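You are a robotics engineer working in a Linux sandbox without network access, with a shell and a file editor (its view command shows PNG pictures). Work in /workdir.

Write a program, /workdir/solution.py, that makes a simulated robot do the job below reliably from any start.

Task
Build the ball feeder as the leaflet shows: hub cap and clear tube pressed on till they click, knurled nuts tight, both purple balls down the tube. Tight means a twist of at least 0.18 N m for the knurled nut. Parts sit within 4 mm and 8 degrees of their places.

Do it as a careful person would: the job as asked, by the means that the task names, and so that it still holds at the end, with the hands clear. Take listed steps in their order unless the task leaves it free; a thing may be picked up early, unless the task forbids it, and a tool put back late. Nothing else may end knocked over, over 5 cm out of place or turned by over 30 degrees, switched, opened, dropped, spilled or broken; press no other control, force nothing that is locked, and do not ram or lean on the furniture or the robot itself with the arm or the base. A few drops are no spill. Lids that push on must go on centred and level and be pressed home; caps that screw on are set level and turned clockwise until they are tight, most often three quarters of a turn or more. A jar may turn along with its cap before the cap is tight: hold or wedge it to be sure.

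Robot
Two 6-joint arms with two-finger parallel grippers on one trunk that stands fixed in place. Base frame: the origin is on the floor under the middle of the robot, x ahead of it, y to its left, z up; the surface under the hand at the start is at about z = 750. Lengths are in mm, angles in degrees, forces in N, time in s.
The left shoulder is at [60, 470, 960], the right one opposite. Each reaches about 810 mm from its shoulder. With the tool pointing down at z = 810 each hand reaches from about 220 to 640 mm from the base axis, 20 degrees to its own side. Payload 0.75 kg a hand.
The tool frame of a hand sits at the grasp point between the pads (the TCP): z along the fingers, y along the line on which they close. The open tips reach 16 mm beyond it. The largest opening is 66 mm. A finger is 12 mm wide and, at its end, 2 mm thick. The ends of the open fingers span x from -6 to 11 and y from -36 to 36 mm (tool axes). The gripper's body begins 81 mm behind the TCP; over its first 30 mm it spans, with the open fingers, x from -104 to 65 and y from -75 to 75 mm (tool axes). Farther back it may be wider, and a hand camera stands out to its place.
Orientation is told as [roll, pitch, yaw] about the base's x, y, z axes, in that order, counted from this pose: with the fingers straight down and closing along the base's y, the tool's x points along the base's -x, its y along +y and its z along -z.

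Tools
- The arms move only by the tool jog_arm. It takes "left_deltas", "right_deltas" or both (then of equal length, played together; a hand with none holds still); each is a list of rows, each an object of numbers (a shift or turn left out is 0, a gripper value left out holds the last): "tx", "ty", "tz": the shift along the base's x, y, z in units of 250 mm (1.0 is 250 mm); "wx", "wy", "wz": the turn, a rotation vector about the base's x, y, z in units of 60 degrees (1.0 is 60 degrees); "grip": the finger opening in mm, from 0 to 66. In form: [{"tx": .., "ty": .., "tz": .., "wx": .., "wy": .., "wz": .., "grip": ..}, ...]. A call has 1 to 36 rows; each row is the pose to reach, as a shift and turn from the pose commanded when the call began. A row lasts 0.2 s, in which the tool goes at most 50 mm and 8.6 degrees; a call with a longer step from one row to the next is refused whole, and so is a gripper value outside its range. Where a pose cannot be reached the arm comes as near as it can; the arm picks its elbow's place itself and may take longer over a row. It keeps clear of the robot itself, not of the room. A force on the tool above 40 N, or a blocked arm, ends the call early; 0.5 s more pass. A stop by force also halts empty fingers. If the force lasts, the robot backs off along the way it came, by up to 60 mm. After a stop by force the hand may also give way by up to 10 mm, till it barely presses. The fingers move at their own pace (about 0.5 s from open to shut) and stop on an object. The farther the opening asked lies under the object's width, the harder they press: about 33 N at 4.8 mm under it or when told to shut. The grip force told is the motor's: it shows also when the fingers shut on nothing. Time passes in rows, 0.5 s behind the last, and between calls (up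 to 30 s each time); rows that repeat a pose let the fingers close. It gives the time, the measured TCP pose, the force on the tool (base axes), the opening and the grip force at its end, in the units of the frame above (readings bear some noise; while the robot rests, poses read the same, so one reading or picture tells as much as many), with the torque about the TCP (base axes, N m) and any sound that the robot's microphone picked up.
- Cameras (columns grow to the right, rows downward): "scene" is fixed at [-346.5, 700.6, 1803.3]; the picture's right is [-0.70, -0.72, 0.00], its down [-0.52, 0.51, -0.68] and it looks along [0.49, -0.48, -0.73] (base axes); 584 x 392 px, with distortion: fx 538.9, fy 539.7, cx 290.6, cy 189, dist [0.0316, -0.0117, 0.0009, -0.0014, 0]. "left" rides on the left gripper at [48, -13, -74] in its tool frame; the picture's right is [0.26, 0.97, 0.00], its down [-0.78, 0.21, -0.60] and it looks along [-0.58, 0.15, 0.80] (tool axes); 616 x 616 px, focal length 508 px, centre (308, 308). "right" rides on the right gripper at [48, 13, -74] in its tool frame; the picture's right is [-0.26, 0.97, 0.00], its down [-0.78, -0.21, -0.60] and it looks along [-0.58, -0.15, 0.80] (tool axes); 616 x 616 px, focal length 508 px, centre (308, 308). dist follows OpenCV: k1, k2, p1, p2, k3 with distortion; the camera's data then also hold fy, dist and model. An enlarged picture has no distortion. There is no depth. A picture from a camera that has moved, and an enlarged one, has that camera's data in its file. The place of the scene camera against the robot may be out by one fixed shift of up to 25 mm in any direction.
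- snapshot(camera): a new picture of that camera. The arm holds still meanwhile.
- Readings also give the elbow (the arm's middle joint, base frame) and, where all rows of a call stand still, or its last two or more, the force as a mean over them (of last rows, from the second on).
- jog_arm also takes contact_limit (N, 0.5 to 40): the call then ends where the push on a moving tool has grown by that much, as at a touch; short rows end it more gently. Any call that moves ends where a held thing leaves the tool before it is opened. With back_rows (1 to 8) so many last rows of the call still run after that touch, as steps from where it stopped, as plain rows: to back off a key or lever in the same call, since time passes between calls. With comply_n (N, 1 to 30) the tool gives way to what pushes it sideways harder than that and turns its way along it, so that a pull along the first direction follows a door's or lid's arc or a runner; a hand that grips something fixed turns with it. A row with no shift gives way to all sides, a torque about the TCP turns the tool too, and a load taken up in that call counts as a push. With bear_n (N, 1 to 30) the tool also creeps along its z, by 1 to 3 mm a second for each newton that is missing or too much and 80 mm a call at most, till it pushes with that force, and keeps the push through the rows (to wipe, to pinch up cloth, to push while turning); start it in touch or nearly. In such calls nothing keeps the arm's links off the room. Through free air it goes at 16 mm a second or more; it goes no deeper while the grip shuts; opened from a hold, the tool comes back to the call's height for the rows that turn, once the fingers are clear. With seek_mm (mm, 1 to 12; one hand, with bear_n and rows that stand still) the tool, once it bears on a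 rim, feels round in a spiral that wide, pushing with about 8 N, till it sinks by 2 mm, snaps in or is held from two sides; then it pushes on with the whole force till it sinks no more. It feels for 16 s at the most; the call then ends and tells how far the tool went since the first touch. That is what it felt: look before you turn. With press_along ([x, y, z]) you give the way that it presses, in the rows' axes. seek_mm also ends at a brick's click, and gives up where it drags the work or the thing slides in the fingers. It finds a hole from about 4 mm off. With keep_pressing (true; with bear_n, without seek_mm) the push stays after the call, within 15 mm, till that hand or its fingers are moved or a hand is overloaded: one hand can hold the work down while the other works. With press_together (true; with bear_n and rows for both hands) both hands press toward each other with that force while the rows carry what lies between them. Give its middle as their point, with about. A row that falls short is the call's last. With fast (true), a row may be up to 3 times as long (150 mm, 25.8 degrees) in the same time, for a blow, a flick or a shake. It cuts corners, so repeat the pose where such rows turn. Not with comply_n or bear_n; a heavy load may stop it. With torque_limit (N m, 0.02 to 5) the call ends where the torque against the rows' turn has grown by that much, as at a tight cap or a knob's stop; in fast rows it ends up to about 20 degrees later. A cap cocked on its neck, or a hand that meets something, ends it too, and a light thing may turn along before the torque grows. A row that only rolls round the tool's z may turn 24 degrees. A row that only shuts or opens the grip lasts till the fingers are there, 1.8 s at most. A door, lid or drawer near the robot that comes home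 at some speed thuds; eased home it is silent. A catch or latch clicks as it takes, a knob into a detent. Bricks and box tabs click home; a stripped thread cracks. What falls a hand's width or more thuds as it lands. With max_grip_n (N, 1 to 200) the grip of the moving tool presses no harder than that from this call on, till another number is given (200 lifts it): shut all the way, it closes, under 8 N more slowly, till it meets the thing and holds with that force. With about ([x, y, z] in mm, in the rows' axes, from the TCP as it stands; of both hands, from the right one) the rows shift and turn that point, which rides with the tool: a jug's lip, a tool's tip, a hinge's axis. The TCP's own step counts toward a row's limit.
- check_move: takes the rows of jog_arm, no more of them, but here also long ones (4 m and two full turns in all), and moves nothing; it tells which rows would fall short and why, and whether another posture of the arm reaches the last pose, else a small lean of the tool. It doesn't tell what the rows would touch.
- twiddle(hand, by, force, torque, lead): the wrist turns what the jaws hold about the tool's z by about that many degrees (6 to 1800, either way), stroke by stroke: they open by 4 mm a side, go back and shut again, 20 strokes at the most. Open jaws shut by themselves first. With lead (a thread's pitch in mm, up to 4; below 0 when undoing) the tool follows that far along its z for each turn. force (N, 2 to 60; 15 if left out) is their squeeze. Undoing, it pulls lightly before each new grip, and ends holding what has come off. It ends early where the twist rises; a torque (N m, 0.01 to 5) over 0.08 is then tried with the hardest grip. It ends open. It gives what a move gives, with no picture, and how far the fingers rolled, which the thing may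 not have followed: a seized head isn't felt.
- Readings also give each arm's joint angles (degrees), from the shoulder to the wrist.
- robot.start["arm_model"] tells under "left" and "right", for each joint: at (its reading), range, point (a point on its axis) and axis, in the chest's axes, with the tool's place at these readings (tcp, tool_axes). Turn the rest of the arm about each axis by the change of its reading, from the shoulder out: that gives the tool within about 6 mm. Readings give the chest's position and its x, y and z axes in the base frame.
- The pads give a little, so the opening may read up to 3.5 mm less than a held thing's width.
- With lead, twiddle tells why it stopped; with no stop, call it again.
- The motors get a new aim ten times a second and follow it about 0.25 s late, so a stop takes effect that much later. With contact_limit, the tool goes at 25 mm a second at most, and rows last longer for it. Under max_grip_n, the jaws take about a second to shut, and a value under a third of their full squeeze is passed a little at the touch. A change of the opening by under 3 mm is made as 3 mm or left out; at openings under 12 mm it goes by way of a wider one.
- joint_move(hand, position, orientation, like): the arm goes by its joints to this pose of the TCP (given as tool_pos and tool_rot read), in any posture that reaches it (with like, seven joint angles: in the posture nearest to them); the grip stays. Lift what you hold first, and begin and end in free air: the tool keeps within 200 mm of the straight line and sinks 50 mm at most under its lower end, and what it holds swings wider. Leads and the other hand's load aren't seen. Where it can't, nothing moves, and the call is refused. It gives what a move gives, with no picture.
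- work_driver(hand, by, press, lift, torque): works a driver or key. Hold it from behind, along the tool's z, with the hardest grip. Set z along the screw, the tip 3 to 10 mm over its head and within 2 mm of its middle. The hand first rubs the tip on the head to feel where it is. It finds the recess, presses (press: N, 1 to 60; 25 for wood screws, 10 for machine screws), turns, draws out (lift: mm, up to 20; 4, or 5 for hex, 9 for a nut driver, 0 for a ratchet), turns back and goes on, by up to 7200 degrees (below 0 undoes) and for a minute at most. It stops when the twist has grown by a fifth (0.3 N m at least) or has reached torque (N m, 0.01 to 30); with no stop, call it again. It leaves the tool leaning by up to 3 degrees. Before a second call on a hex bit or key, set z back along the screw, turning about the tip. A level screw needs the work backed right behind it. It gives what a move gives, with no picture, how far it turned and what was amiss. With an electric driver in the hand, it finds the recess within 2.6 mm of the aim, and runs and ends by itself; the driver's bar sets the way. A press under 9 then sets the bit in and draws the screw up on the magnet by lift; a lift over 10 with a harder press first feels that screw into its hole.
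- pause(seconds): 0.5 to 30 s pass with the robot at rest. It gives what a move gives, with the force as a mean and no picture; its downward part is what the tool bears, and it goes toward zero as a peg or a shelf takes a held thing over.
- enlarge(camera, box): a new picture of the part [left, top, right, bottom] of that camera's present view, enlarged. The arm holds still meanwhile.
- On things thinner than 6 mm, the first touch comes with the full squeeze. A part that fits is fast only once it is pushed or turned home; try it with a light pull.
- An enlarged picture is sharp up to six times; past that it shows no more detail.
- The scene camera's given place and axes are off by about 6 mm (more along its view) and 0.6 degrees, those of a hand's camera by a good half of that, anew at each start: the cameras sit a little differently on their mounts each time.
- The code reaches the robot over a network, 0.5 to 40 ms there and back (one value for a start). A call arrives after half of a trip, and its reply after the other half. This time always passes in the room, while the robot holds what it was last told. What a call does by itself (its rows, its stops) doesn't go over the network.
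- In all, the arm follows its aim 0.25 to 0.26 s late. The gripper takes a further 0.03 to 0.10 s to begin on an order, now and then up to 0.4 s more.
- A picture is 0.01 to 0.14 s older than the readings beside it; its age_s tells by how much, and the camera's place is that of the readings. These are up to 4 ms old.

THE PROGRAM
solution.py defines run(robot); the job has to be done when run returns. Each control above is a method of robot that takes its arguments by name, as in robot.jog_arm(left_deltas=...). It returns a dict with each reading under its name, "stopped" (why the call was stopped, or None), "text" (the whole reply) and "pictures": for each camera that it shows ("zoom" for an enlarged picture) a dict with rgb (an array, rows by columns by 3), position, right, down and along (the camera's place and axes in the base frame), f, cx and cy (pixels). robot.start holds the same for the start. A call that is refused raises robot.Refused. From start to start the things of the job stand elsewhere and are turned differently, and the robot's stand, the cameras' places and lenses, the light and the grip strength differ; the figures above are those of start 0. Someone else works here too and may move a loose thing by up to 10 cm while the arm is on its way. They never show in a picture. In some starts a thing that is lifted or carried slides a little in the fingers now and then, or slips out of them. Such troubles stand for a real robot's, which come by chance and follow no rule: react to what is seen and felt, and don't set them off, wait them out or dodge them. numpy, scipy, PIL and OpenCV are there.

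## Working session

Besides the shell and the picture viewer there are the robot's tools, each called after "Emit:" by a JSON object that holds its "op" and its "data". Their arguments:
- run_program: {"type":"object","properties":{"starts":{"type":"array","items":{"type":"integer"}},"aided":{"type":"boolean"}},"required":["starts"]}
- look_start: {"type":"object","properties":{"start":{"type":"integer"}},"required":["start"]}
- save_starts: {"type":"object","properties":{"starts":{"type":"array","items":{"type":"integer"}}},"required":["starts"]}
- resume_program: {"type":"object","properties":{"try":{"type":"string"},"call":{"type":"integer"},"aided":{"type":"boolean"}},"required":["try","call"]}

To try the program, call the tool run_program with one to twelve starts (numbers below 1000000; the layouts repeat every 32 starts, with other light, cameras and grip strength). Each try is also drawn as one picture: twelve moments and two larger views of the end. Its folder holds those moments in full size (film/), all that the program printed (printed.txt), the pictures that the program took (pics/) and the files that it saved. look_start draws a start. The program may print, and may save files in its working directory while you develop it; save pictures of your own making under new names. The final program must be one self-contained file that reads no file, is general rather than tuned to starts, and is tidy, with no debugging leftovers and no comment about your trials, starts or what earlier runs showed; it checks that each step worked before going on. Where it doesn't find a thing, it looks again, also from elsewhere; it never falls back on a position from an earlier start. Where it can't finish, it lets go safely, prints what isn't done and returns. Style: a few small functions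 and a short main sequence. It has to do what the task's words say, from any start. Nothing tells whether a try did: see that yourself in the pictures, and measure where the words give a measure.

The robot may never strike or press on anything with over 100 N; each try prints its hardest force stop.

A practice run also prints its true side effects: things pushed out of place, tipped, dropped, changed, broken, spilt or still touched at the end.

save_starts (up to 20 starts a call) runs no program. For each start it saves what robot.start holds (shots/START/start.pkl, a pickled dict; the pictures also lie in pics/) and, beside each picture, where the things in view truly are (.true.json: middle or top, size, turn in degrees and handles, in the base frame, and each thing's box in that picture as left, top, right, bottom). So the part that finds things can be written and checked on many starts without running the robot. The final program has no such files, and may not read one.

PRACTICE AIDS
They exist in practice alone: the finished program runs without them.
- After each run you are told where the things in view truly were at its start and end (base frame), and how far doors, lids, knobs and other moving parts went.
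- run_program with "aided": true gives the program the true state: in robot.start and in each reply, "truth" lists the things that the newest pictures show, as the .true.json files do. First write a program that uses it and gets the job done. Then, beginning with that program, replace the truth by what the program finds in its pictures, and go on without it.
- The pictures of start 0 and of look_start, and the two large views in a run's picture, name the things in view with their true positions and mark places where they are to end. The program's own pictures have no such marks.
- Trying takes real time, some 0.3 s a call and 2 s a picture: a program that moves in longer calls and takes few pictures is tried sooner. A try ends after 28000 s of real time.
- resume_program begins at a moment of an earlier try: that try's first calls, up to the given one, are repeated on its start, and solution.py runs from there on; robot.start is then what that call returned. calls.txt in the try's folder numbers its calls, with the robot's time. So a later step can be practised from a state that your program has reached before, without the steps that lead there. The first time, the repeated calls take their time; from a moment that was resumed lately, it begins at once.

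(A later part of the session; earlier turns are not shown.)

```bash
cd /workdir; ls; ls src dev runs; wc -l src/*.py dev/*.py
```

```text
dev
pics
runs
shots
solution.py
src
start0
tmp
dev:
build.py
bund.py
dims.py
eng.py
fing.py
fing2.py
grid.py
hook.py
id.py
id2.py
kfit.py
kin.py
lay.py
lib0.py
mont.py
t1.py
t2.py
t3.py
tri.py
x1.py

runs:
002_start0
003_start0
004_start0
005_start0
005_start1
005_start2
005_start3
006_start0
007_start0
007_start5
007_start9
008_start0
008_start5
009_start10
009_start3
009_start6
010_start0
010_start1
010_start10
010_start11
010_start12
010_start14
010_start15
010_start2
010_start4
010_start6
010_start7
010_start9

src:
a_geometry.py
b_models.py
c_view.py
d_arm.py
e_bench.py
  161 src/a_geometry.py
   57 src/b_models.py
  227 src/c_view.py
  174 src/d_arm.py
  139 src/e_bench.py
    6 dev/build.py
   32 dev/bund.py
   66 dev/dims.py
   74 dev/eng.py
   20 dev/fing.py
   38 dev/fing2.py
   69 dev/grid.py
   31 dev/hook.py
   38 dev/id.py
   41 dev/id2.py
   29 dev/kfit.py
   22 dev/kin.py
   16 dev/lay.py
   39 dev/lib0.py
   11 dev/mont.py
   11 dev/t1.py
   49 dev/t2.py
   13 dev/t3.py
   21 dev/tri.py
   27 dev/x1.py
 1411 total
```

```bash
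cd /workdir; cat src/a_geometry.py src/b_models.py
```

```text
"""Builds the ball feeder as its leaflet shows.

Lengths are in mm, angles in degrees. Poses are 4x4 matrices in the bench frame: its origin is
on the mat under the middle of the feeder's base, and its axes run along the mat's grid.
The hand cameras calibrate each arm on that grid and find the parts by colour and outline.
"""
import cv2
import numpy as np
from numpy.linalg import inv, norm
from scipy.optimize import least_squares
from scipy.spatial import ConvexHull
from scipy.spatial.transform import Rotation

cv2.setNumThreads(1)


class Trouble(Exception):
    """A step did not work out."""


# ---------------------------------------------------------------- poses and solids

def pose(shift=(0, 0, 0), turn=(0, 0, 0)):
    T = np.eye(4)
    T[:3, :3] = Rotation.from_rotvec(turn, degrees=True).as_matrix()
    T[:3, 3] = shift
    return T


def spin(angle):
    return pose(turn=(0, 0, angle))


def above(T, height):
    return pose((0, 0, height)) @ T


def moved(T, step):
    """T shifted by step[:3] and turned about its own origin by step[3:]."""
    U = pose(T[:3, 3] + step[:3], step[3:])
    U[:3, :3] = U[:3, :3] @ T[:3, :3]
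    return U


def offset(A, B):
    """The step that moves B onto A."""
    turn = Rotation.from_matrix(A[..., :3, :3] @ np.swapaxes(B[..., :3, :3], -1, -2))
    return np.concatenate([A[..., :3, 3] - B[..., :3, 3], turn.as_rotvec(degrees=True)], -1)


def carry(T, points):
    return np.asarray(points) @ T[:3, :3].T + T[:3, 3]


def unit(v):
    return v / norm(v, axis=-1, keepdims=True)


def dot(a, b):
    return (a * b).sum(-1)


def lean(T):
    """The angle between the z axis of T and the vertical."""
    return np.degrees(np.arccos(np.clip(T[..., 2, 2], -1, 1)))


class Solid:
    """A convex solid. Each row of edges is a point, its tangent and the two faces' normals."""

    def __init__(self, corners, pitch=1.5):
        corners = np.array(corners, float)
        hull = ConvexHull(corners)
        faces, edges = hull.equations, []
        for i, (triangle, neighbours) in enumerate(zip(hull.simplices, hull.neighbors)):
            for k, j in enumerate(neighbours):
                if j > i and faces[i, :3] @ faces[j, :3] < .9999:
                    a, b = corners[np.delete(triangle, k)]
                    n = int(norm(b - a) / pitch) + 1
                    frame = np.r_[unit(b - a), faces[i, :3], faces[j, :3]]
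                    edges += [np.r_[a + (b - a) * (m + .5) / n, frame] for m in range(n)]
        self.corners, self.edges = corners[hull.vertices], np.array(edges)
        self.faces = np.unique(faces.round(5), axis=0)
        self.triangles = corners[hull.simplices]
        self.low, self.high = corners.min(0), corners.max(0)


def box(x0, x1, y0, y1, z0, z1, bevel=0, pitch=1.5):
    low, high = np.array([x0, y0, z0]), np.array([x1, y1, z1])
    return Solid([np.where(side, high, low) - (2 * side - 1) * bevel * (1 - axis)
                  for side in map(np.array, np.ndindex(2, 2, 2)) for axis in np.eye(3)], pitch)


def lathe(profile, x=0, y=0, sides=24):
    angles = np.arange(sides) * 2 * np.pi / sides
    return Solid([(x + r * np.cos(a), y + r * np.sin(a), z) for r, z in profile for a in angles])


def hole(radius, z, x=0, y=0):
    """The edge points of a round hole in an upward face."""
    a = np.linspace(0, 2 * np.pi, max(16, int(radius * 4)), endpoint=False)
    c, s, o = np.cos(a), np.sin(a), 0 * a
    return np.c_[x + radius * c, y + radius * s, z + o, -s, c, o, o, o, o + 1, o, o, o + 1]


class Shape:
    """A few solids and holes in the frame of one thing."""

    def __init__(self, solids, holes=()):
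        self.solids = solids
        self.edges = np.vstack([s.edges for s in solids] + list(holes))
        self.is_hole = np.arange(len(self.edges)) >= sum(len(s.edges) for s in solids)
        self.corners = np.vstack([s.corners for s in solids])
        self.low, self.high = self.corners.min(0), self.corners.max(0)
        self.middle, self.radius = (self.low + self.high) / 2, norm(self.high - self.low) / 2

    def hides(self, eye, points, swell=-.15):
        """Which of the points lie behind the shape as seen from the eye."""
        hidden = np.zeros(len(points), bool)
        for solid in self.solids:
            normals, levels = solid.faces[:, :3], solid.faces[:, 3] - swell
            a, b = normals @ eye + levels, points @ normals.T + levels
            near = np.flatnonzero(~(b[:, a > 0] > 0).any(1))
            b = b[near]
            t = a / np.where(a == b, 1e-9, a - b)
            enter = np.where(a > 0, t, 0).max(1)
            leave = np.where((a <= 0) & (b > 0), t, 1).min(1)
            hidden[near[enter < leave]] = True
        return hidden

    def outline(self, eye):
        """The edges that the eye sees: points, tangents, and outward normals on the silhouette."""
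        points, tangents, first, second = np.split(self.edges, 4, axis=1)
        sight = eye - points
        a, b = dot(sight, first) > 0, dot(sight, second) > 0
        crease = a & b & ((dot(first, second) < .5) | self.is_hole)
        keep = np.flatnonzero((a != b) | crease)
        keep = keep[~self.hides(eye, points[keep])]
        out = unit(np.cross(sight[keep], tangents[keep]))
        out *= (np.sign(dot(out, (first + second)[keep])) * (a != b)[keep])[:, None]
        return points[keep], tangents[keep], out

    def distance(self, points, reach=30.):
        """How near the nearest point comes to the shape; reach if none comes that near."""
        points = points[((points > self.low - reach) & (points < self.high + reach)).all(1)]
        for solid in self.solids:
            near = points[((points > solid.low - reach) & (points < solid.high + reach)).all(1)]
            if len(near):
                reach = min(reach, (near @ solid.faces[:, :3].T + solid.faces[:, 3]).max(1).min())
        return reach

    def skin(self, pitch):
        """Points spread over the whole surface."""
        points = []
        for a, b, c in np.vstack([s.triangles for s in self.solids]):
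            n = int(max(norm(b - a), norm(c - a), norm(c - b)) / pitch * 1.5) + 1
            i, j = np.tril_indices(n + 1)
            points.append(a + np.outer(i - j, b - a) / n + np.outer(j, c - a) / n)
        points = np.vstack([self.corners] + points)
        return points[np.unique(np.floor(points / pitch), axis=0, return_index=True)[1]]


# ---------------------------------------------------------------- the kit and the gripper

POSTS = [(32, 62), (32, -62)]
MAT = np.array([(-175, -340), (75, 340)])
TABLE_LEVEL = -7
GRID = 20

SLAB = Shape([box(-62, 62, -80, 80, 0, 18, .5)])
BASE = Shape(
    [*SLAB.solids, box(-14, 14, 30.6, 41.7, 18, 43.5, .3), box(-14, 14, -19, -10.6, 18, 43.5, .3),
     box(-14, -10.7, -10.6, 30.6, 18, 25.5), box(10.7, 14, -10.6, 30.6, 18, 25.5),
     box(-58.5, 14.6, -54, -51.4, 18, 21), box(-58.5, 14.6, -22.8, -20.2, 18, 21),
     box(-58.5, -55.9, -54, -20.2, 18, 21), box(12, 14.6, -54, -20.2, 18, 21)]
    + [lathe([(8, 18), (8, 51)], *post) for post in POSTS]
    + [lathe([(3, 51), (3, 97.8), (1.8, 99)], *post, 16) for post in POSTS])
SERVO = Shape([box(-20, 20, -10, 10, 0, 36, 1), box(-27, 27, -9, 9, 26, 28.5, .2),
               lathe([(9, 36), (9, 39)], 10), box(5.5, 14.5, -4.5, 4.5, 39, 55, .4),
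               lathe([(2.5, 55), (2.5, 74.8), (1.3, 76)], 10, 0, 16),
               box(-17, -11, -4, 4, 36, 37.4)])
CHUTE = Shape([Solid([(x, y, z) for x in xs for y, z in ((-33, 0), (33, 0), (-33, a), (33, b))])
               for xs, a, b in (((-13.5, -10.7), 16, 28), ((10.7, 13.5), 16, 28),
                                ((-10.7, 10.7), 5, 18.7))])
SHELF = Shape([box(-72, 72, -20, 20, 0, 5, .3)], [hole(3.6, 5, x) for x in (-62, 62)])
WHEEL = Shape([lathe([(46, 0), (46, 18)], sides=64), lathe([(9.5, 18), (9.5, 29.2), (8.7, 30)])],
              [hole(3, 30)] + [hole(10.5, 18, *c) for c in ((32, 0), (0, 32), (-32, 0), (0, -32))])
CAP = Shape([lathe([(9, 0), (9, 12), (7, 14)])])
BRIDGE = Shape([box(-72, 72, -17, 17, 20.5, 27.5, .3),
                lathe([(16.5, 27.5), (16.5, 34.3), (15.8, 35)], sides=32)]
               + [lathe([(8, 0), (8, 20.5)], x) for x in (-62, 62)],
               [hole(13.5, 35), hole(3.55, 27.5, -62), hole(3.55, 27.5, 62)])
NUT = Shape([lathe([(13, 5), (13, 13.2), (12.2, 14)], sides=32), lathe([(5.4, 0), (5.4, 5)])],
            [hole(3.3, 14)])
TUBE = Shape([lathe([(13, 0), (13, 52)], sides=32)])
BALL = Shape([lathe([(9.5 * np.sin(a), 9.5 - 9.5 * np.cos(a)) for a in np.linspace(.1, 3.04, 11)])])
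LEAFLET = Shape([Solid([(x, y, z) for y in (-245, 185) for x, z in ((82, -7), (278, 262), (330, -7))], 99)])

FINGER_TIP = [(-1.65, 0, 16.1), (8.33, 0, 16.1), (-1.65, 1.9, 16.1), (8.33, 1.9, 16.1),
              (-17.2, 4.25, -28), (19, 4.25, -28), (-20, 21.3, -28), (17.1, 21.3, -28)]
FINGER_ROOT = FINGER_TIP[4:] + [(x, y, z) for x in (-28, 28) for y in (6, 28) for z in (-46, -74)]


def finger(side, corners):
    return Solid(np.array(corners) * (1, side, 1), 1.)


FINGERS = {side: Shape([finger(side, FINGER_TIP), finger(side, FINGER_ROOT)]) for side in (-1, 1)}
FINGER_SKIN = {side: shape.skin(3) for side, shape in FINGERS.items()}
PALM_SKIN = Shape([box(*size, pitch=99) for size in (
    (-22, 30, -75, 75, -101, -74), (30, 66, -25, 25, -96, -71), (-112, -20, -25, 25, -140, -96),
    (-40, 40, -40, 40, -240, -101))]).skin(9)


def hand_skin(gap):
    """Points on the gripper's fingers, in the tool frame."""
    return np.vstack([FINGER_SKIN[side] + (0, side * gap / 2, 0) for side in (-1, 1)])
```

```bash
cd /workdir; cat src/c_view.py
```

```text
# ---------------------------------------------------------------- pictures

MAT_COLOUR = np.array([-.45, 0, -.15])
# Bounds on log(red / green), log(blue / green) and log(brightness / the mat's brightness).
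COLOURS = {
    "wood": [(.04, .33, -.6, -.14, -.2, 9)],
    "red": [(.6, 9, -.5, .3, -9, 9)],
    "white": [(-.15, .12, -.14, .15, .4, 9)],
    "yellow": [(-.05, .3, -9, -.7, -.7, 9)],
    "blue": [(-9, -.2, .25, 9, -9, 9)],
    "brass": [(0, .38, -9, -.55, -9, .3), (-.1, .3, -9, -.2, .3, 9)],
    "purple": [(.12, 9, .35, 9, -9, 9)],
    "haze": [(-.27, .3, -.5, .15, -.4, 9)],
    "black": [(-.25, .25, -.13, .3, -9, -.1), (-9, .1, .2, 9, -9, 9), (0, .36, -9, -.3, -9, .3)],
}


def blur(image, sigma):
    return cv2.GaussianBlur(image.astype(np.float32), (0, 0), sigma)


def sample(image, uv):
    uv = uv.astype(np.float32)
    flat = uv.reshape(-1, uv.shape[-2], 2)
    values = cv2.remap(image, flat, None, cv2.INTER_LINEAR, borderMode=cv2.BORDER_REPLICATE)
    return values.reshape(uv.shape[:-1] + image.shape[2:])


class View:
    """One picture of a hand camera, the camera's pose T, and the shapes that ride in front of it."""

    def __init__(self, picture, mat_tone=None):
        self.rgb, self.f = np.asarray(picture["rgb"]), picture["f"]
        self.centre = np.array([picture["cx"], picture["cy"]]) - .5
        self.size = np.array(self.rgb.shape[1::-1])
        self.given = pose(picture["position"])
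        axes = np.array([picture["right"], picture["down"], picture["along"]]).T
        self.given[:3, :3] = Rotation.from_matrix(axes).as_matrix()
        self.T, self.fingers = np.eye(4), []
        r, g, b = cv2.split(blur(self.rgb, 2) + 3)
        self.mat = (g > 1.2 * r) & (g > 1.02 * b) & (b > .85 * r) & (g > 18)
        self.tones = blur(np.sqrt(self.rgb + 8.), .7)
        self.mat_tone, self.masks = mat_tone, {}
        if mat_tone is None or self.mat.mean() > .1:
            greens = self.rgb[self.mat] if self.mat.any() else self.rgb[0]
            self.mat_tone = np.log(np.median(greens, axis=0) + 4)

    @property
    def eye(self):
        return self.T[:3, 3]

    def project(self, points):
        c = (points - self.eye) @ self.T[:3, :3]
        return c[..., :2] / np.maximum(c[..., 2:], 1) * self.f + self.centre

    def rays(self, uv):
        return np.c_[(uv - self.centre) / self.f, np.ones(len(uv))]

    def ground(self, uv, level=0):
        d = self.rays(uv) @ self.T[:3, :3].T
        return self.eye + d * (level - self.eye[2]) / np.minimum(d[:, 2:], -.01)

    def shows(self, points, others=()):
        """Which points are in the picture and not behind a finger or one of the other shapes."""
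        uv = self.project(points)
        seen = ((uv > 4) & (uv < self.size - 5)).all(1)
        for shape, T in [(s, self.T @ T) for s, T in self.fingers] + list(others):
            back = inv(T)
            swell = .8 if shape in FINGERS.values() else -.15
            seen[seen] = ~shape.hides(carry(back, self.eye), carry(back, points[seen]), swell)
        return seen

    def mask(self, colour):
        """How well each pixel has the colour, from 0 to 255."""
        if colour not in self.masks:
            shift = (MAT_COLOUR - self.mat_tone).astype(np.float32)
            r, g, b = cv2.split(np.log(blur(self.rgb, 1) + 4) + shift)
            features = r - g, b - g, np.maximum(np.maximum(r, g), b)
            depth = np.max([np.min([np.minimum(x - low, high - x) for x, low, high in
                                    zip(features, bounds[::2], bounds[1::2])], 0)
                            for bounds in COLOURS[colour]], 0)
            self.masks[colour] = (np.clip(.5 + depth / .1, 0, 1) * 255).astype(np.uint8)
        return self.masks[colour]

    def contrast(self, shape, T, colour, shifts, others=(), band=2.):
        """For each shift of the shape, the sum over its silhouette of colour inside less outside."""
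        points, _, normals, silhouette = self.outline(shape, T, others)
        stride = len(points) // 250 + 1
        points, normals = points[silhouette][::stride], normals[silhouette][::stride]
        if not len(points):
            return np.zeros(len(shifts)), 0
        uv = self.project(points + shifts[:, None])
        step = normals * band * self.f / norm(points - self.eye, axis=1)[:, None]
        inside, outside = (sample(self.mask(colour), uv + k * step) / 255 for k in (-1, 1))
        return (inside - outside).sum(1) * stride, len(points) * stride

    def outline(self, shape, T, others=()):
        """Visible edge points, their pixels, their normals in the picture, and silhouette flags."""
        points, tangents, out = shape.outline(carry(inv(T), self.eye))
        points, tangents, out = carry(T, points), tangents @ T[:3, :3].T, out @ T[:3, :3].T
        seen = self.shows(points, others)
        points, tangents, out = points[seen], tangents[seen], out[seen]
        uv = self.project(points)
        normals = unit(self.project(points + .1 * tangents) - uv + 1e-9)[:, ::-1] * (-1, 1)
        normals[dot(self.project(points + out) - uv, normals) < 0] *= -1
        return points, uv, normals, out.any(1)

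    def find_edges(self, uv, normals, width):
        """How far along each normal the best edge lies within the width, and how strong it is."""
        steps = np.arange(-width - 1, width + 1.1, .5)
        across = uv[:, None] + steps[:, None] * normals[:, None]
        along = normals[:, None, ::-1] * (1.5, -1.5)
        profile = sum(sample(self.tones, across + k * along) for k in (-1, 0, 1)) / 3
        slope, steps = norm(profile[:, 2:] - profile[:, :-2], axis=2), steps[2:-2]
        left, mid, right = slope[:, :-2], slope[:, 1:-1], slope[:, 2:]
        peaks = mid * (mid >= right) * (mid > left)
        best = np.arange(len(uv)), np.argmax(peaks * np.exp(-(steps / width) ** 2), 1)
        bend = np.minimum(left[best] - 2 * mid[best] + right[best], -1e-6)
        return steps[best[1]] + np.clip(.25 * (left[best] - right[best]) / bend, -.5, .5), peaks[best]

    def grid_lines(self):
        """Points on the mat's lines, their normals, and the number of the piece of line each is on."""
        zoom = min(self.f / 500, 2) ** .7
        s = 1.1 * zoom
        x = np.arange(-int(4 * s), int(4 * s) + 1, dtype=np.float32)
        g0 = np.exp(-x * x / 2 / s ** 2)
        g0 /= g0.sum()
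        g1, g2 = x * g0 / s ** 2, (x * x / s ** 2 - 1) * g0 / s ** 2
        g2 -= g0 * g2.sum()
        light = np.log(self.rgb.mean(2, dtype=np.float32) + 12)
        gx, gy, xx, yy, xy = (cv2.sepFilter2D(light, -1, a, b) for a, b in
                              ((g1, g0), (g0, g1), (g2, g0), (g0, g2), (g1, g1)))
        ridge = np.maximum(np.hypot((xx - yy) / 2, xy) - (xx + yy) / 2, 1e-6)
        a, b = blur((yy - xx) * ridge, 2.5 * zoom), blur(-2 * xy * ridge, 2.5 * zoom)
        angle = np.arctan2(b, a) / 2
        shift = (gx * np.cos(angle) + gy * np.sin(angle)) / ridge
        on = (cv2.erode(self.mat.astype(np.uint8), np.ones((5, 5))) > 0) & (ridge * s * s > .02)
        on &= (np.abs(shift) < .6) & (np.hypot(a, b) > .6 * blur(ridge ** 2, 2.5 * zoom))
        on[:3] = on[-3:] = on[:, :3] = on[:, -3:] = False
        pieces = cv2.connectedComponents(on.astype(np.uint8))[1][on]
        normals = np.c_[np.cos(angle[on]), np.sin(angle[on])]
        uv = np.argwhere(on)[:, ::-1] + normals * shift[on][:, None]
        long = np.bincount(pieces)[pieces] >= 6
        return uv[long], normals[long], pieces[long]


def line_axes(view, T, uv, normals):
    """For each line point, the axis that stays constant along it, and whether it runs with the grid."""
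    planes = unit(np.cross(view.rays(uv), np.c_[normals[:, ::-1] * (-1, 1), 0 * uv[:, 0]]))
    slant = np.abs(planes @ T[:3, :3].T)[:, :2]
    return slant.argmax(1), slant.min(1) < .07


def rough_camera(view, lines):
    """The camera's pose from the grid alone, up to whole grid steps, starting some degrees off."""
    uv, normals, pieces = lines
    rays, T = view.rays(uv), view.T.copy()
    numbers, counts = np.unique(pieces, return_counts=True)
    planes = np.array([np.linalg.svd(rays[pieces == n], full_matrices=False)[2][2] for n in numbers])
    for scale in (.15, .1, .07, .05, .03, .02, .01, .01, .005):
        turned = planes @ T[:3, :3].T
        axes = np.eye(3)[np.abs(turned[:, :2]).argmin(1)]
        error, J = dot(turned, axes), np.cross(turned, axes)
        JW = J.T * np.minimum(counts, 40) ** 2 / (1 + (error / scale) ** 2) ** 2
        T = moved(T, np.r_[0, 0, 0, -np.degrees(np.linalg.solve(JW @ J + np.eye(3), JW @ error))])
    axis, straight = line_axes(view, T, uv, normals)
    d = rays @ T[:3, :3].T
    slope = -d[np.arange(len(d)), axis] / d[:, 2]
    weight = straight * (d[:, 2] / norm(d, axis=1)) ** 2
    heights = T[2, 3] + np.arange(-60, 60, .5)
    waves = np.array([np.exp(2j * np.pi / GRID * np.outer(heights, slope[axis == k])) @ weight[axis == k]
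                      for k in (0, 1)])
    best = np.abs(waves).sum(0).argmax()
    phase = -np.angle(waves[:, best]) * GRID / 2 / np.pi
    T[:3, 3] = np.r_[phase + np.round((T[:2, 3] - phase) / GRID) * GRID, heights[best]]
    return T


def fix_camera(view, lines, guess, doubt):
    """The camera's pose on the grid near the guess, with its information matrix; None if unclear."""
    uv, normals, _ = lines
    axis, straight = line_axes(view, guess, uv, normals)
    rays, axis, T = view.rays(uv[straight]), axis[straight], guess
    if len(rays) < 150:
        return None
    each, prior = np.arange(len(rays)), np.diag(np.repeat(doubt, 3) ** -2.)
    for scale in (4, 3, 2, 1.5, 1, .7, .5, .4):
        d = rays @ T[:3, :3].T
        reach = T[2, 3] / np.maximum(-d[:, 2], .05)
        error = (T[axis, 3] + reach * d[each, axis] + GRID / 2) % GRID - GRID / 2
        slope = np.eye(3)[axis]
        slope[:, 2] = d[each, axis] / np.maximum(-d[:, 2], .05)
        pixel = reach * norm(slope, axis=1) / view.f
        miss = error / np.maximum(1, 1.5 * pixel)
        J = np.c_[slope, np.radians(np.cross(d * reach[:, None], slope))]
        JW = J.T * np.minimum(pixel, .3 / pixel) / (1 + (miss / scale) ** 2) ** 2
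        T = moved(T, -np.linalg.solve(JW @ J + prior, JW @ error + prior @ offset(T, guess)))
    return (T, JW @ J) if np.mean(np.abs(miss) < .7) > .65 else None


def fit(views, shape, guess, doubt, widths=(3, 2, 1.5, 1, .7), others=()):
    """Fits the shape's edges to the views. Gives the pose, and the share of its outline that was met.

    The six doubts say how far the pose may be off; the widths (mm) how far edges are sought.
    """
    T, prior, met = guess, np.diag(np.array(doubt, float) ** -2), np.zeros(1)
    for width in widths:
        H, b, met = prior.copy(), -prior @ offset(T, guess), [np.zeros(1)]
        for view in views:
            points, uv, normals, silhouette = view.outline(shape, T, others)
            if len(points) < 5:
                continue
            depth = (points - view.eye) @ view.T[:3, 2]
            pixel = np.median(depth) / view.f
            span = np.clip(round(width / pixel), 2, 24)
            error, strength = view.find_edges(uv, normals, span)
            slope = np.c_[normals, -dot(normals, uv - view.centre) / view.f] @ view.T[:3, :3].T
            slope *= view.f / depth[:, None]
            J = np.c_[slope, np.radians(np.cross(points - T[:3, 3], slope))]
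            weight = np.clip(strength / .35, 0, 1) ** 2 / (1 + (3 * error / span) ** 2) ** 2
            JW = J.T * weight * np.where(silhouette, 1, .5) / (1 + (.25 / pixel) ** 2)
            H, b = H + JW @ J, b + JW @ error
            met.append(((np.abs(error) < max(1, .35 / pixel)) & (strength > .15))[silhouette])
        T = moved(T, np.linalg.solve(H, b))
    return T, np.concatenate(met).mean()
```

```bash
cd /workdir; cat src/d_arm.py src/e_bench.py
```

```text
# ---------------------------------------------------------------- the arms

UPPER_ARM, UPPER_BEND, FOREARM, HAND_LENGTH = 305.85, 11.228, 300, 200
JOINT_LOW = np.array([-150, -60, 33, -110, 14, -168])
JOINT_HIGH = np.array([150, 67, 165, 110, 120, 168])
JOINT_SLACK = np.array([.12, .6, .35, .1, .2, .1])
ROW_KEYS = ("tx", "ty", "tz", "wx", "wy", "wz")
ROW_UNITS = np.array([250, 250, 250, 60, 60, 60])
FINGERS_DOWN = np.diag([-1., 1, -1, 1])
OPEN = 66
# How far joint zeros, the camera's mount and the shoulder's place may be off.
CALIBRATION_DOUBT = np.r_[[3] * 6, [.5] * 3, [.4] * 3, 999, 999, 10, .3, .3, .3]


def forward(angles):
    """Tool poses in the shoulder's frame."""
    q = np.radians(angles)
    upper, fore = q[..., 1] + np.radians(UPPER_BEND), q[..., 1] + q[..., 2]
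    out = UPPER_ARM * np.sin(upper) + FOREARM * np.sin(fore)
    wrist = [out * np.cos(q[..., 0]), out * np.sin(q[..., 0]),
             UPPER_ARM * np.cos(upper) + FOREARM * np.cos(fore)]
    T = np.zeros(q.shape[:-1] + (4, 4)) + np.eye(4)
    T[..., :3, :3] = (Rotation.from_euler("ZY", np.stack([q[..., 0], fore], -1))
                      * Rotation.from_euler("ZYZ", q[..., 3:])).as_matrix()
    T[..., :3, 3] = np.stack(wrist, -1) + HAND_LENGTH * T[..., :3, 2]
    return T


def backward(T):
    """Joint angles for tool poses in the shoulder's frame; out of reach, the arm is straight."""
    x, y, z = np.moveaxis(T[..., :3, 3] - HAND_LENGTH * T[..., :3, 2], -1, 0)
    span = (x * x + y * y + z * z - UPPER_ARM ** 2 - FOREARM ** 2) / (2 * UPPER_ARM * FOREARM)
    elbow, swing = np.arccos(np.clip(span, -1, 1)), np.arctan2(y, x)
    upper = np.arctan2(np.hypot(x, y), z) - np.arctan2(FOREARM * np.sin(elbow),
                                                       UPPER_ARM + FOREARM * np.cos(elbow))
    c, s, cf, sf = np.cos(swing), np.sin(swing), np.cos(upper + elbow), np.sin(upper + elbow)
    axes = np.array([[c * cf, s * cf, -sf], [-s, c, 0 * c], [c * sf, s * sf, cf]])
    Q = np.moveaxis(axes, (0, 1), (-2, -1)) @ T[..., :3, :3]
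    angles = [swing, upper, elbow, np.arctan2(Q[..., 1, 2], Q[..., 0, 2]),
              np.arccos(np.clip(Q[..., 2, 2], -1, 1)), np.arctan2(Q[..., 2, 1], -Q[..., 2, 0])]
    return np.degrees(np.stack(angles, -1)) + (0, -UPPER_BEND, UPPER_BEND, 0, 0, 0)


def strain(angles):
    """A cost that grows toward the joints' limits and is infinite beyond them."""
    room = np.minimum(angles - JOINT_LOW, JOINT_HIGH - angles)
    cost = (np.maximum(0, 1 - room / (20, 6, 14, 70, 20, 30)) ** 2).sum(-1)
    return np.where((room > 0).all(-1), cost, np.inf)


def hand_pose(yaw, tilt=0):
    """Fingers down, the camera looking toward yaw; a tilt points the fingers that way too."""
    return spin(yaw) @ pose(turn=(0, -tilt, 0)) @ FINGERS_DOWN


def between(corners, step=.5):
    """A dense path of joint angles through the corners."""
    legs = [np.linspace(a, b, int(np.abs(b - a).max() / step) + 2) for a, b in zip(corners, corners[1:])]
    return np.vstack(legs)


class Arm:
    """One arm: its readings, its calibration against the bench, and its moves."""

    def __init__(self, robot, side):
        self.robot, self.side, self.sign = robot, side, 1 if side == "left" else -1
        self.shoulder = np.array([60, 470 * self.sign, 960])
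        self.slack, self.held, self.fixes, self.mat_tone = np.zeros(6), None, [], None
        self.read(robot.start)
        given = View(robot.start["pictures"][side]).given
        self.mount = inv(pose(self.shoulder) @ forward(self.angles)) @ given
        self.expected = np.r_[np.zeros(12), self.shoulder - (470, -40, 757), 0, 0, 0]
        self.calibration = self.expected.copy()

    def read(self, reply):
        T = pose(np.array(reply[self.side + "_tool_pos"]) - self.shoulder)
        T[:3, :3] = Rotation.from_euler("xyz", reply[self.side + "_tool_rot"], degrees=True).as_matrix()
        self.angles, self.reply = backward(T @ FINGERS_DOWN), reply
        self.gap = reply[self.side + "_finger_gap"]
        return reply

    def tool(self, angles=None, calibration=None):
        """Where the tool truly is at these joint readings."""
        x = self.calibration if calibration is None else calibration
        return pose(x[12:15], x[15:]) @ forward((self.angles if angles is None else angles) + x[:6])

    def camera(self, angles, calibration=None):
        x = self.calibration if calibration is None else calibration
        return self.tool(angles, x) @ pose(x[6:9], x[9:12]) @ self.mount

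    def joints(self, T):
        x = self.calibration
        return backward(inv(pose(x[12:15], x[15:])) @ T) - x[:6]

    def add_fix(self, angles, T, information):
        """Takes in a measured pose of the camera and fits the calibration to all such fixes."""
        spread = inv(information + np.eye(6) * 1e-3) + np.diag(np.repeat([.15, .03], 3) ** 2)
        self.fixes.append((angles, T, np.linalg.cholesky(inv(spread)).T))
        readings, poses, weights = map(np.array, zip(*self.fixes))
        near = np.exp(-(norm(readings - angles, axis=1) / 25) ** 2)
        weights = weights * (.3 + .7 * near)[:, None, None]

        def misfit(x):
            errors = weights @ offset(self.camera(readings, x), poses)[..., None]
            return np.r_[errors.ravel(), (x - self.expected) / CALIBRATION_DOUBT]

        self.calibration = least_squares(misfit, self.calibration, loss="soft_l1", f_scale=1.5).x

    def learn_mount(self, views):
        """Finds the open fingers in the views, which tells where the tool is for the camera."""
        tips = Shape([finger(side, np.add(FINGER_TIP, (0, self.gap / 2, 0))) for side in (-1, 1)])
        keep = tips.edges[:, 2] > -22
        tips.edges, tips.is_hole = tips.edges[keep], tips.is_hole[keep]
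        T, met = fit(views, tips, inv(self.mount), [3, 3, 3, .3, .3, .3], (4, 4, 3, 2, 1, .6, .4))
        if met > .4:
            self.expected[6:9] = -(self.mount @ T)[:3, 3]

    def picture(self, box=None):
        """A new view, posed as the calibration has it."""
        if box is None:
            picture = self.robot.snapshot(camera=self.side)["pictures"][self.side]
        else:
            picture = self.robot.enlarge(camera=self.side, box=box)["pictures"]["zoom"]
        view = View(picture, self.mat_tone)
        self.mat_tone = view.mat_tone
        view.angles = backward(pose(-self.shoulder) @ view.given @ inv(self.mount))
        self.place(view)
        return view

    def place(self, view):
        view.T = self.camera(view.angles)
        tool = inv(view.T) @ self.tool(view.angles)
        view.fingers = [(FINGERS[k], tool @ pose((0, k * self.gap / 2, 0))) for k in (-1, 1)]

    def send(self, steps, grip=None, **options):
        """One call of the arm: steps are shifts and turns from the pose commanded last."""
        rows = [dict(zip(ROW_KEYS, (step / ROW_UNITS).tolist())) for step in steps]
        if grip is not None:
            rows[0]["grip"] = float(np.clip(grip, 0, OPEN))
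        return self.read(self.robot.jog_arm(**{self.side + "_deltas": rows}, **options))

    def follow(self, path, pace=40., **options):
        """Runs along a dense path of joint angles, leading each joint by its friction's slack."""
        aims = [self.angles + self.slack]
        for before, after in zip(np.vstack([self.angles, path[:-1]]), path):
            self.slack = np.clip(self.slack + 4 * (after - before), -JOINT_SLACK, JOINT_SLACK)
            aims.append(after + self.slack)
        aims = np.array(aims)
        steps = offset(forward(aims[1:]), forward(aims[:-1]))
        spent = np.r_[0, np.cumsum(np.maximum(norm(steps[:, :3], axis=1) / pace,
                                              norm(steps[:, 3:], axis=1) / 8) + 1e-9)]
        speeds = np.ones(int(spent[-1] + 1.9))
        speeds[[0, -1]] = .55
        marks = np.r_[0, np.cumsum(speeds), speeds.sum()] * spent[-1] / speeds.sum()
        poses = forward(np.array([np.interp(marks, spent, joint) for joint in aims.T]).T)
        for first in range(0, len(poses) - 1, 36):
            if self.send(offset(poses[first + 1:first + 37], poses[first]), **options)["stopped"]:
                return False
        return True

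    def straight(self, *goals, **options):
        """Moves the tool along straight lines through the poses."""
        path, start = [], self.tool()
        for goal in goals:
            step = offset(goal, start)
            n = int(norm(step) / 2) + 2
            path += [moved(start, step * k / n) for k in range(1, n + 1)]
            start = goal
        return self.follow(self.joints(np.array(path)), **options)

    def grip(self, opening, rows=2, **options):
        return self.send(np.zeros((rows, 6)), opening, **options)


# ---------------------------------------------------------------- the bench

SIGHT_LINE = unit(np.array([-.38, 0, .95]))
# For the left arm (mirrored for the right): the point looked at, its distance, yaw and tilt.
BASE_VIEWS = [((-20, 0, 20), 290, -70, -10), ((-30, 20, 20), 290, 5, 10)]
MAT_VIEWS = [((-120, 40, 0), 330, -50, -15), ((-20, 170, 0), 330, -10, 0),
             ((-130, 190, 0), 330, -40, -20), ((-110, 320, 0), 330, 30, -10),
             ((0, 330, 0), 330, -20, -10)]


class Bench:
    """What is known of the work place, and looking and moving about in it."""

    def __init__(self, robot):
        self.robot, self.arms = robot, [Arm(robot, "left"), Arm(robot, "right")]
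        self.base, self.parts = np.eye(4), []

    def things(self, but=()):
        """The shape and pose of all that stands on the bench."""
        return [(BASE, self.base), (LEAFLET, np.eye(4))] + [
            (p.kind.shape, p.T) for p in self.parts if p.T is not None and p not in but]

    def clearance(self, points, but=(), reach=30.):
        """How near the points come to the bench or to anything on it."""
        on_mat = ((points[:, :2] > MAT[0] - 2) & (points[:, :2] < MAT[1] + 2)).all(1)
        reach = min(reach, (points[:, 2] - np.where(on_mat, 0, TABLE_LEVEL)).min())
        low, high = points.min(0), points.max(0)
        for shape, T in self.things(but):
            middle = carry(T, shape.middle)
            if norm(middle - np.clip(middle, low, high)) < shape.radius + reach:
                reach = shape.distance(carry(inv(T), points), reach)
        return reach

    def load(self, arm):
        """Points on the hand and on what it holds, in the tool frame."""
        points = [PALM_SKIN, hand_skin(arm.gap)[::4]]
        if arm.held:
            points.append(carry(arm.held.hold, arm.held.kind.skin))
        return np.vstack(points)

    def travel(self, arm, goal, grip=None):
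        """Goes to the joint angles in an arc that is high enough, with the other arm out of the way."""
        for other in self.arms:
            if other is not arm:
                self.park(other)
        self.arc(arm, goal, grip)

    def arc(self, arm, goal, grip=None):
        load, ends, options = self.load(arm), np.array([arm.angles, goal]), []
        heights = arm.tool(ends)[:, 2, 3]
        levers = np.radians(norm(forward(ends)[:, :2, 3], axis=1))
        for level in (0, 90, 130, 170, 210, 250, 300):
            tops = ends - np.outer(np.maximum(level - heights, 0) / levers, np.eye(6)[1])
            gaps = [self.clearance(carry(T, load), [arm.held]) for T in arm.tool(between(tops, 3))]
            options.append((min(gaps), -level, tops))
            if min(gaps) > 25:
                break
        tops = max(options, key=lambda option: option[:2])[2]
        if not arm.follow(between([ends[0], *tops, ends[1]]), grip=grip):
            raise Trouble("the %s arm met something" % arm.side)

    def park(self, arm):
        goal = np.array([-12 * arm.sign, 5, 85, 0, 90, 0])
        if np.abs(arm.angles - goal).max() > 5:
            self.arc(arm, goal)

    def aim(self, arm, point, distance, yaw, tilt, lowest=0):
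        """Joint angles from which the camera sees the point well, turned about as wished."""
        wishes = [(abs(a) / 30 + abs(b - tilt) / 10, hand_pose(yaw + a, b))
                  for a in range(-180, 180, 15) for b in np.r_[tilt, -40:51:10]]
        costs, poses = map(np.array, zip(*wishes))
        poses[:, :3, 3] = point - poses[:, :3, :3] @ (arm.mount[:3, 3] * (1, 0, 1) + distance * SIGHT_LINE)
        angles, load = arm.joints(poses), self.load(arm)
        costs = costs + strain(angles) + np.where(poses[:, 2, 3] < lowest, np.inf, 0)
        for i in np.argsort(costs)[:np.isfinite(costs).sum()]:
            if self.clearance(carry(poses[i], load), [arm.held]) > 22:
                return angles[i]
        return None

    def look(self, arm, box=None):
        """Takes a picture and lets its grid lines refine the arm's calibration."""
        view = arm.picture(box)
        fix = fix_camera(view, view.grid_lines(), view.T, (2, .5))
        if fix:
            arm.add_fix(view.angles, *fix)
            arm.place(view)
        return view

    def anchor(self, arm, view, reach):
        """Fixes a camera that is far off: the grid gives all but whole steps, the base gives those."""
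        lines = view.grid_lines()
        fix = len(lines[0]) > 400 and fix_camera(view, lines, rough_camera(view, lines), (10, 2))
        if not fix:
            return False
        steps, scores = np.arange(-reach, reach + 1, GRID), []
        shifts = [pose((x, y, 0)) for x in steps for y in steps]
        for shift in shifts:
            view.T = shift @ fix[0]
            total, count = view.contrast(SLAB, np.eye(4), "wood", np.zeros((1, 3)), band=4)
            scores.append(total[0] / (count + 150))
        best = np.argsort(scores)[::-1]
        if scores[best[0]] < .35 or scores[best[0]] < 1.15 * scores[best[1]]:
            return False
        arm.add_fix(view.angles, shifts[best[0]] @ fix[0], fix[1])
        return True

    def calibrate(self, arm):
        """Finds the base from high up, then views it from several sides."""
        views = []
        for x, y, yaw in ((300, 130, -20), (340, 40, -30), (270, 200, -15), (380, 120, -40), (300, 0, 0)):
            T = pose((x, y * arm.sign, 1060) - arm.shoulder) @ hand_pose(yaw * arm.sign)
            self.travel(arm, backward(T), OPEN)
            views.append(arm.picture())
            if self.anchor(arm, views[-1], 220):
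                break
        else:
            raise Trouble("the feeder's base was not found")
        for point, distance, yaw, tilt in BASE_VIEWS:
            point = np.multiply(point, (1, arm.sign, 1))
            self.travel(arm, self.aim(arm, point, distance, yaw * arm.sign, tilt, 150))
            views.append(arm.picture())
            self.anchor(arm, views[-1], 40)
        for view in views:
            view.T, view.fingers = np.eye(4), []
        arm.learn_mount(views)
        return views

    def sweep(self, arm, turn=0):
        """Views of this arm's half of the mat."""
        views = []
        for point, distance, yaw, tilt in MAT_VIEWS:
            point = np.multiply(point, (1, arm.sign, 1))
            goal = self.aim(arm, point, distance, (yaw + turn) * arm.sign, tilt, 150)
            if goal is not None:
                self.travel(arm, goal, OPEN)
                views.append(self.look(arm))
        return views
```

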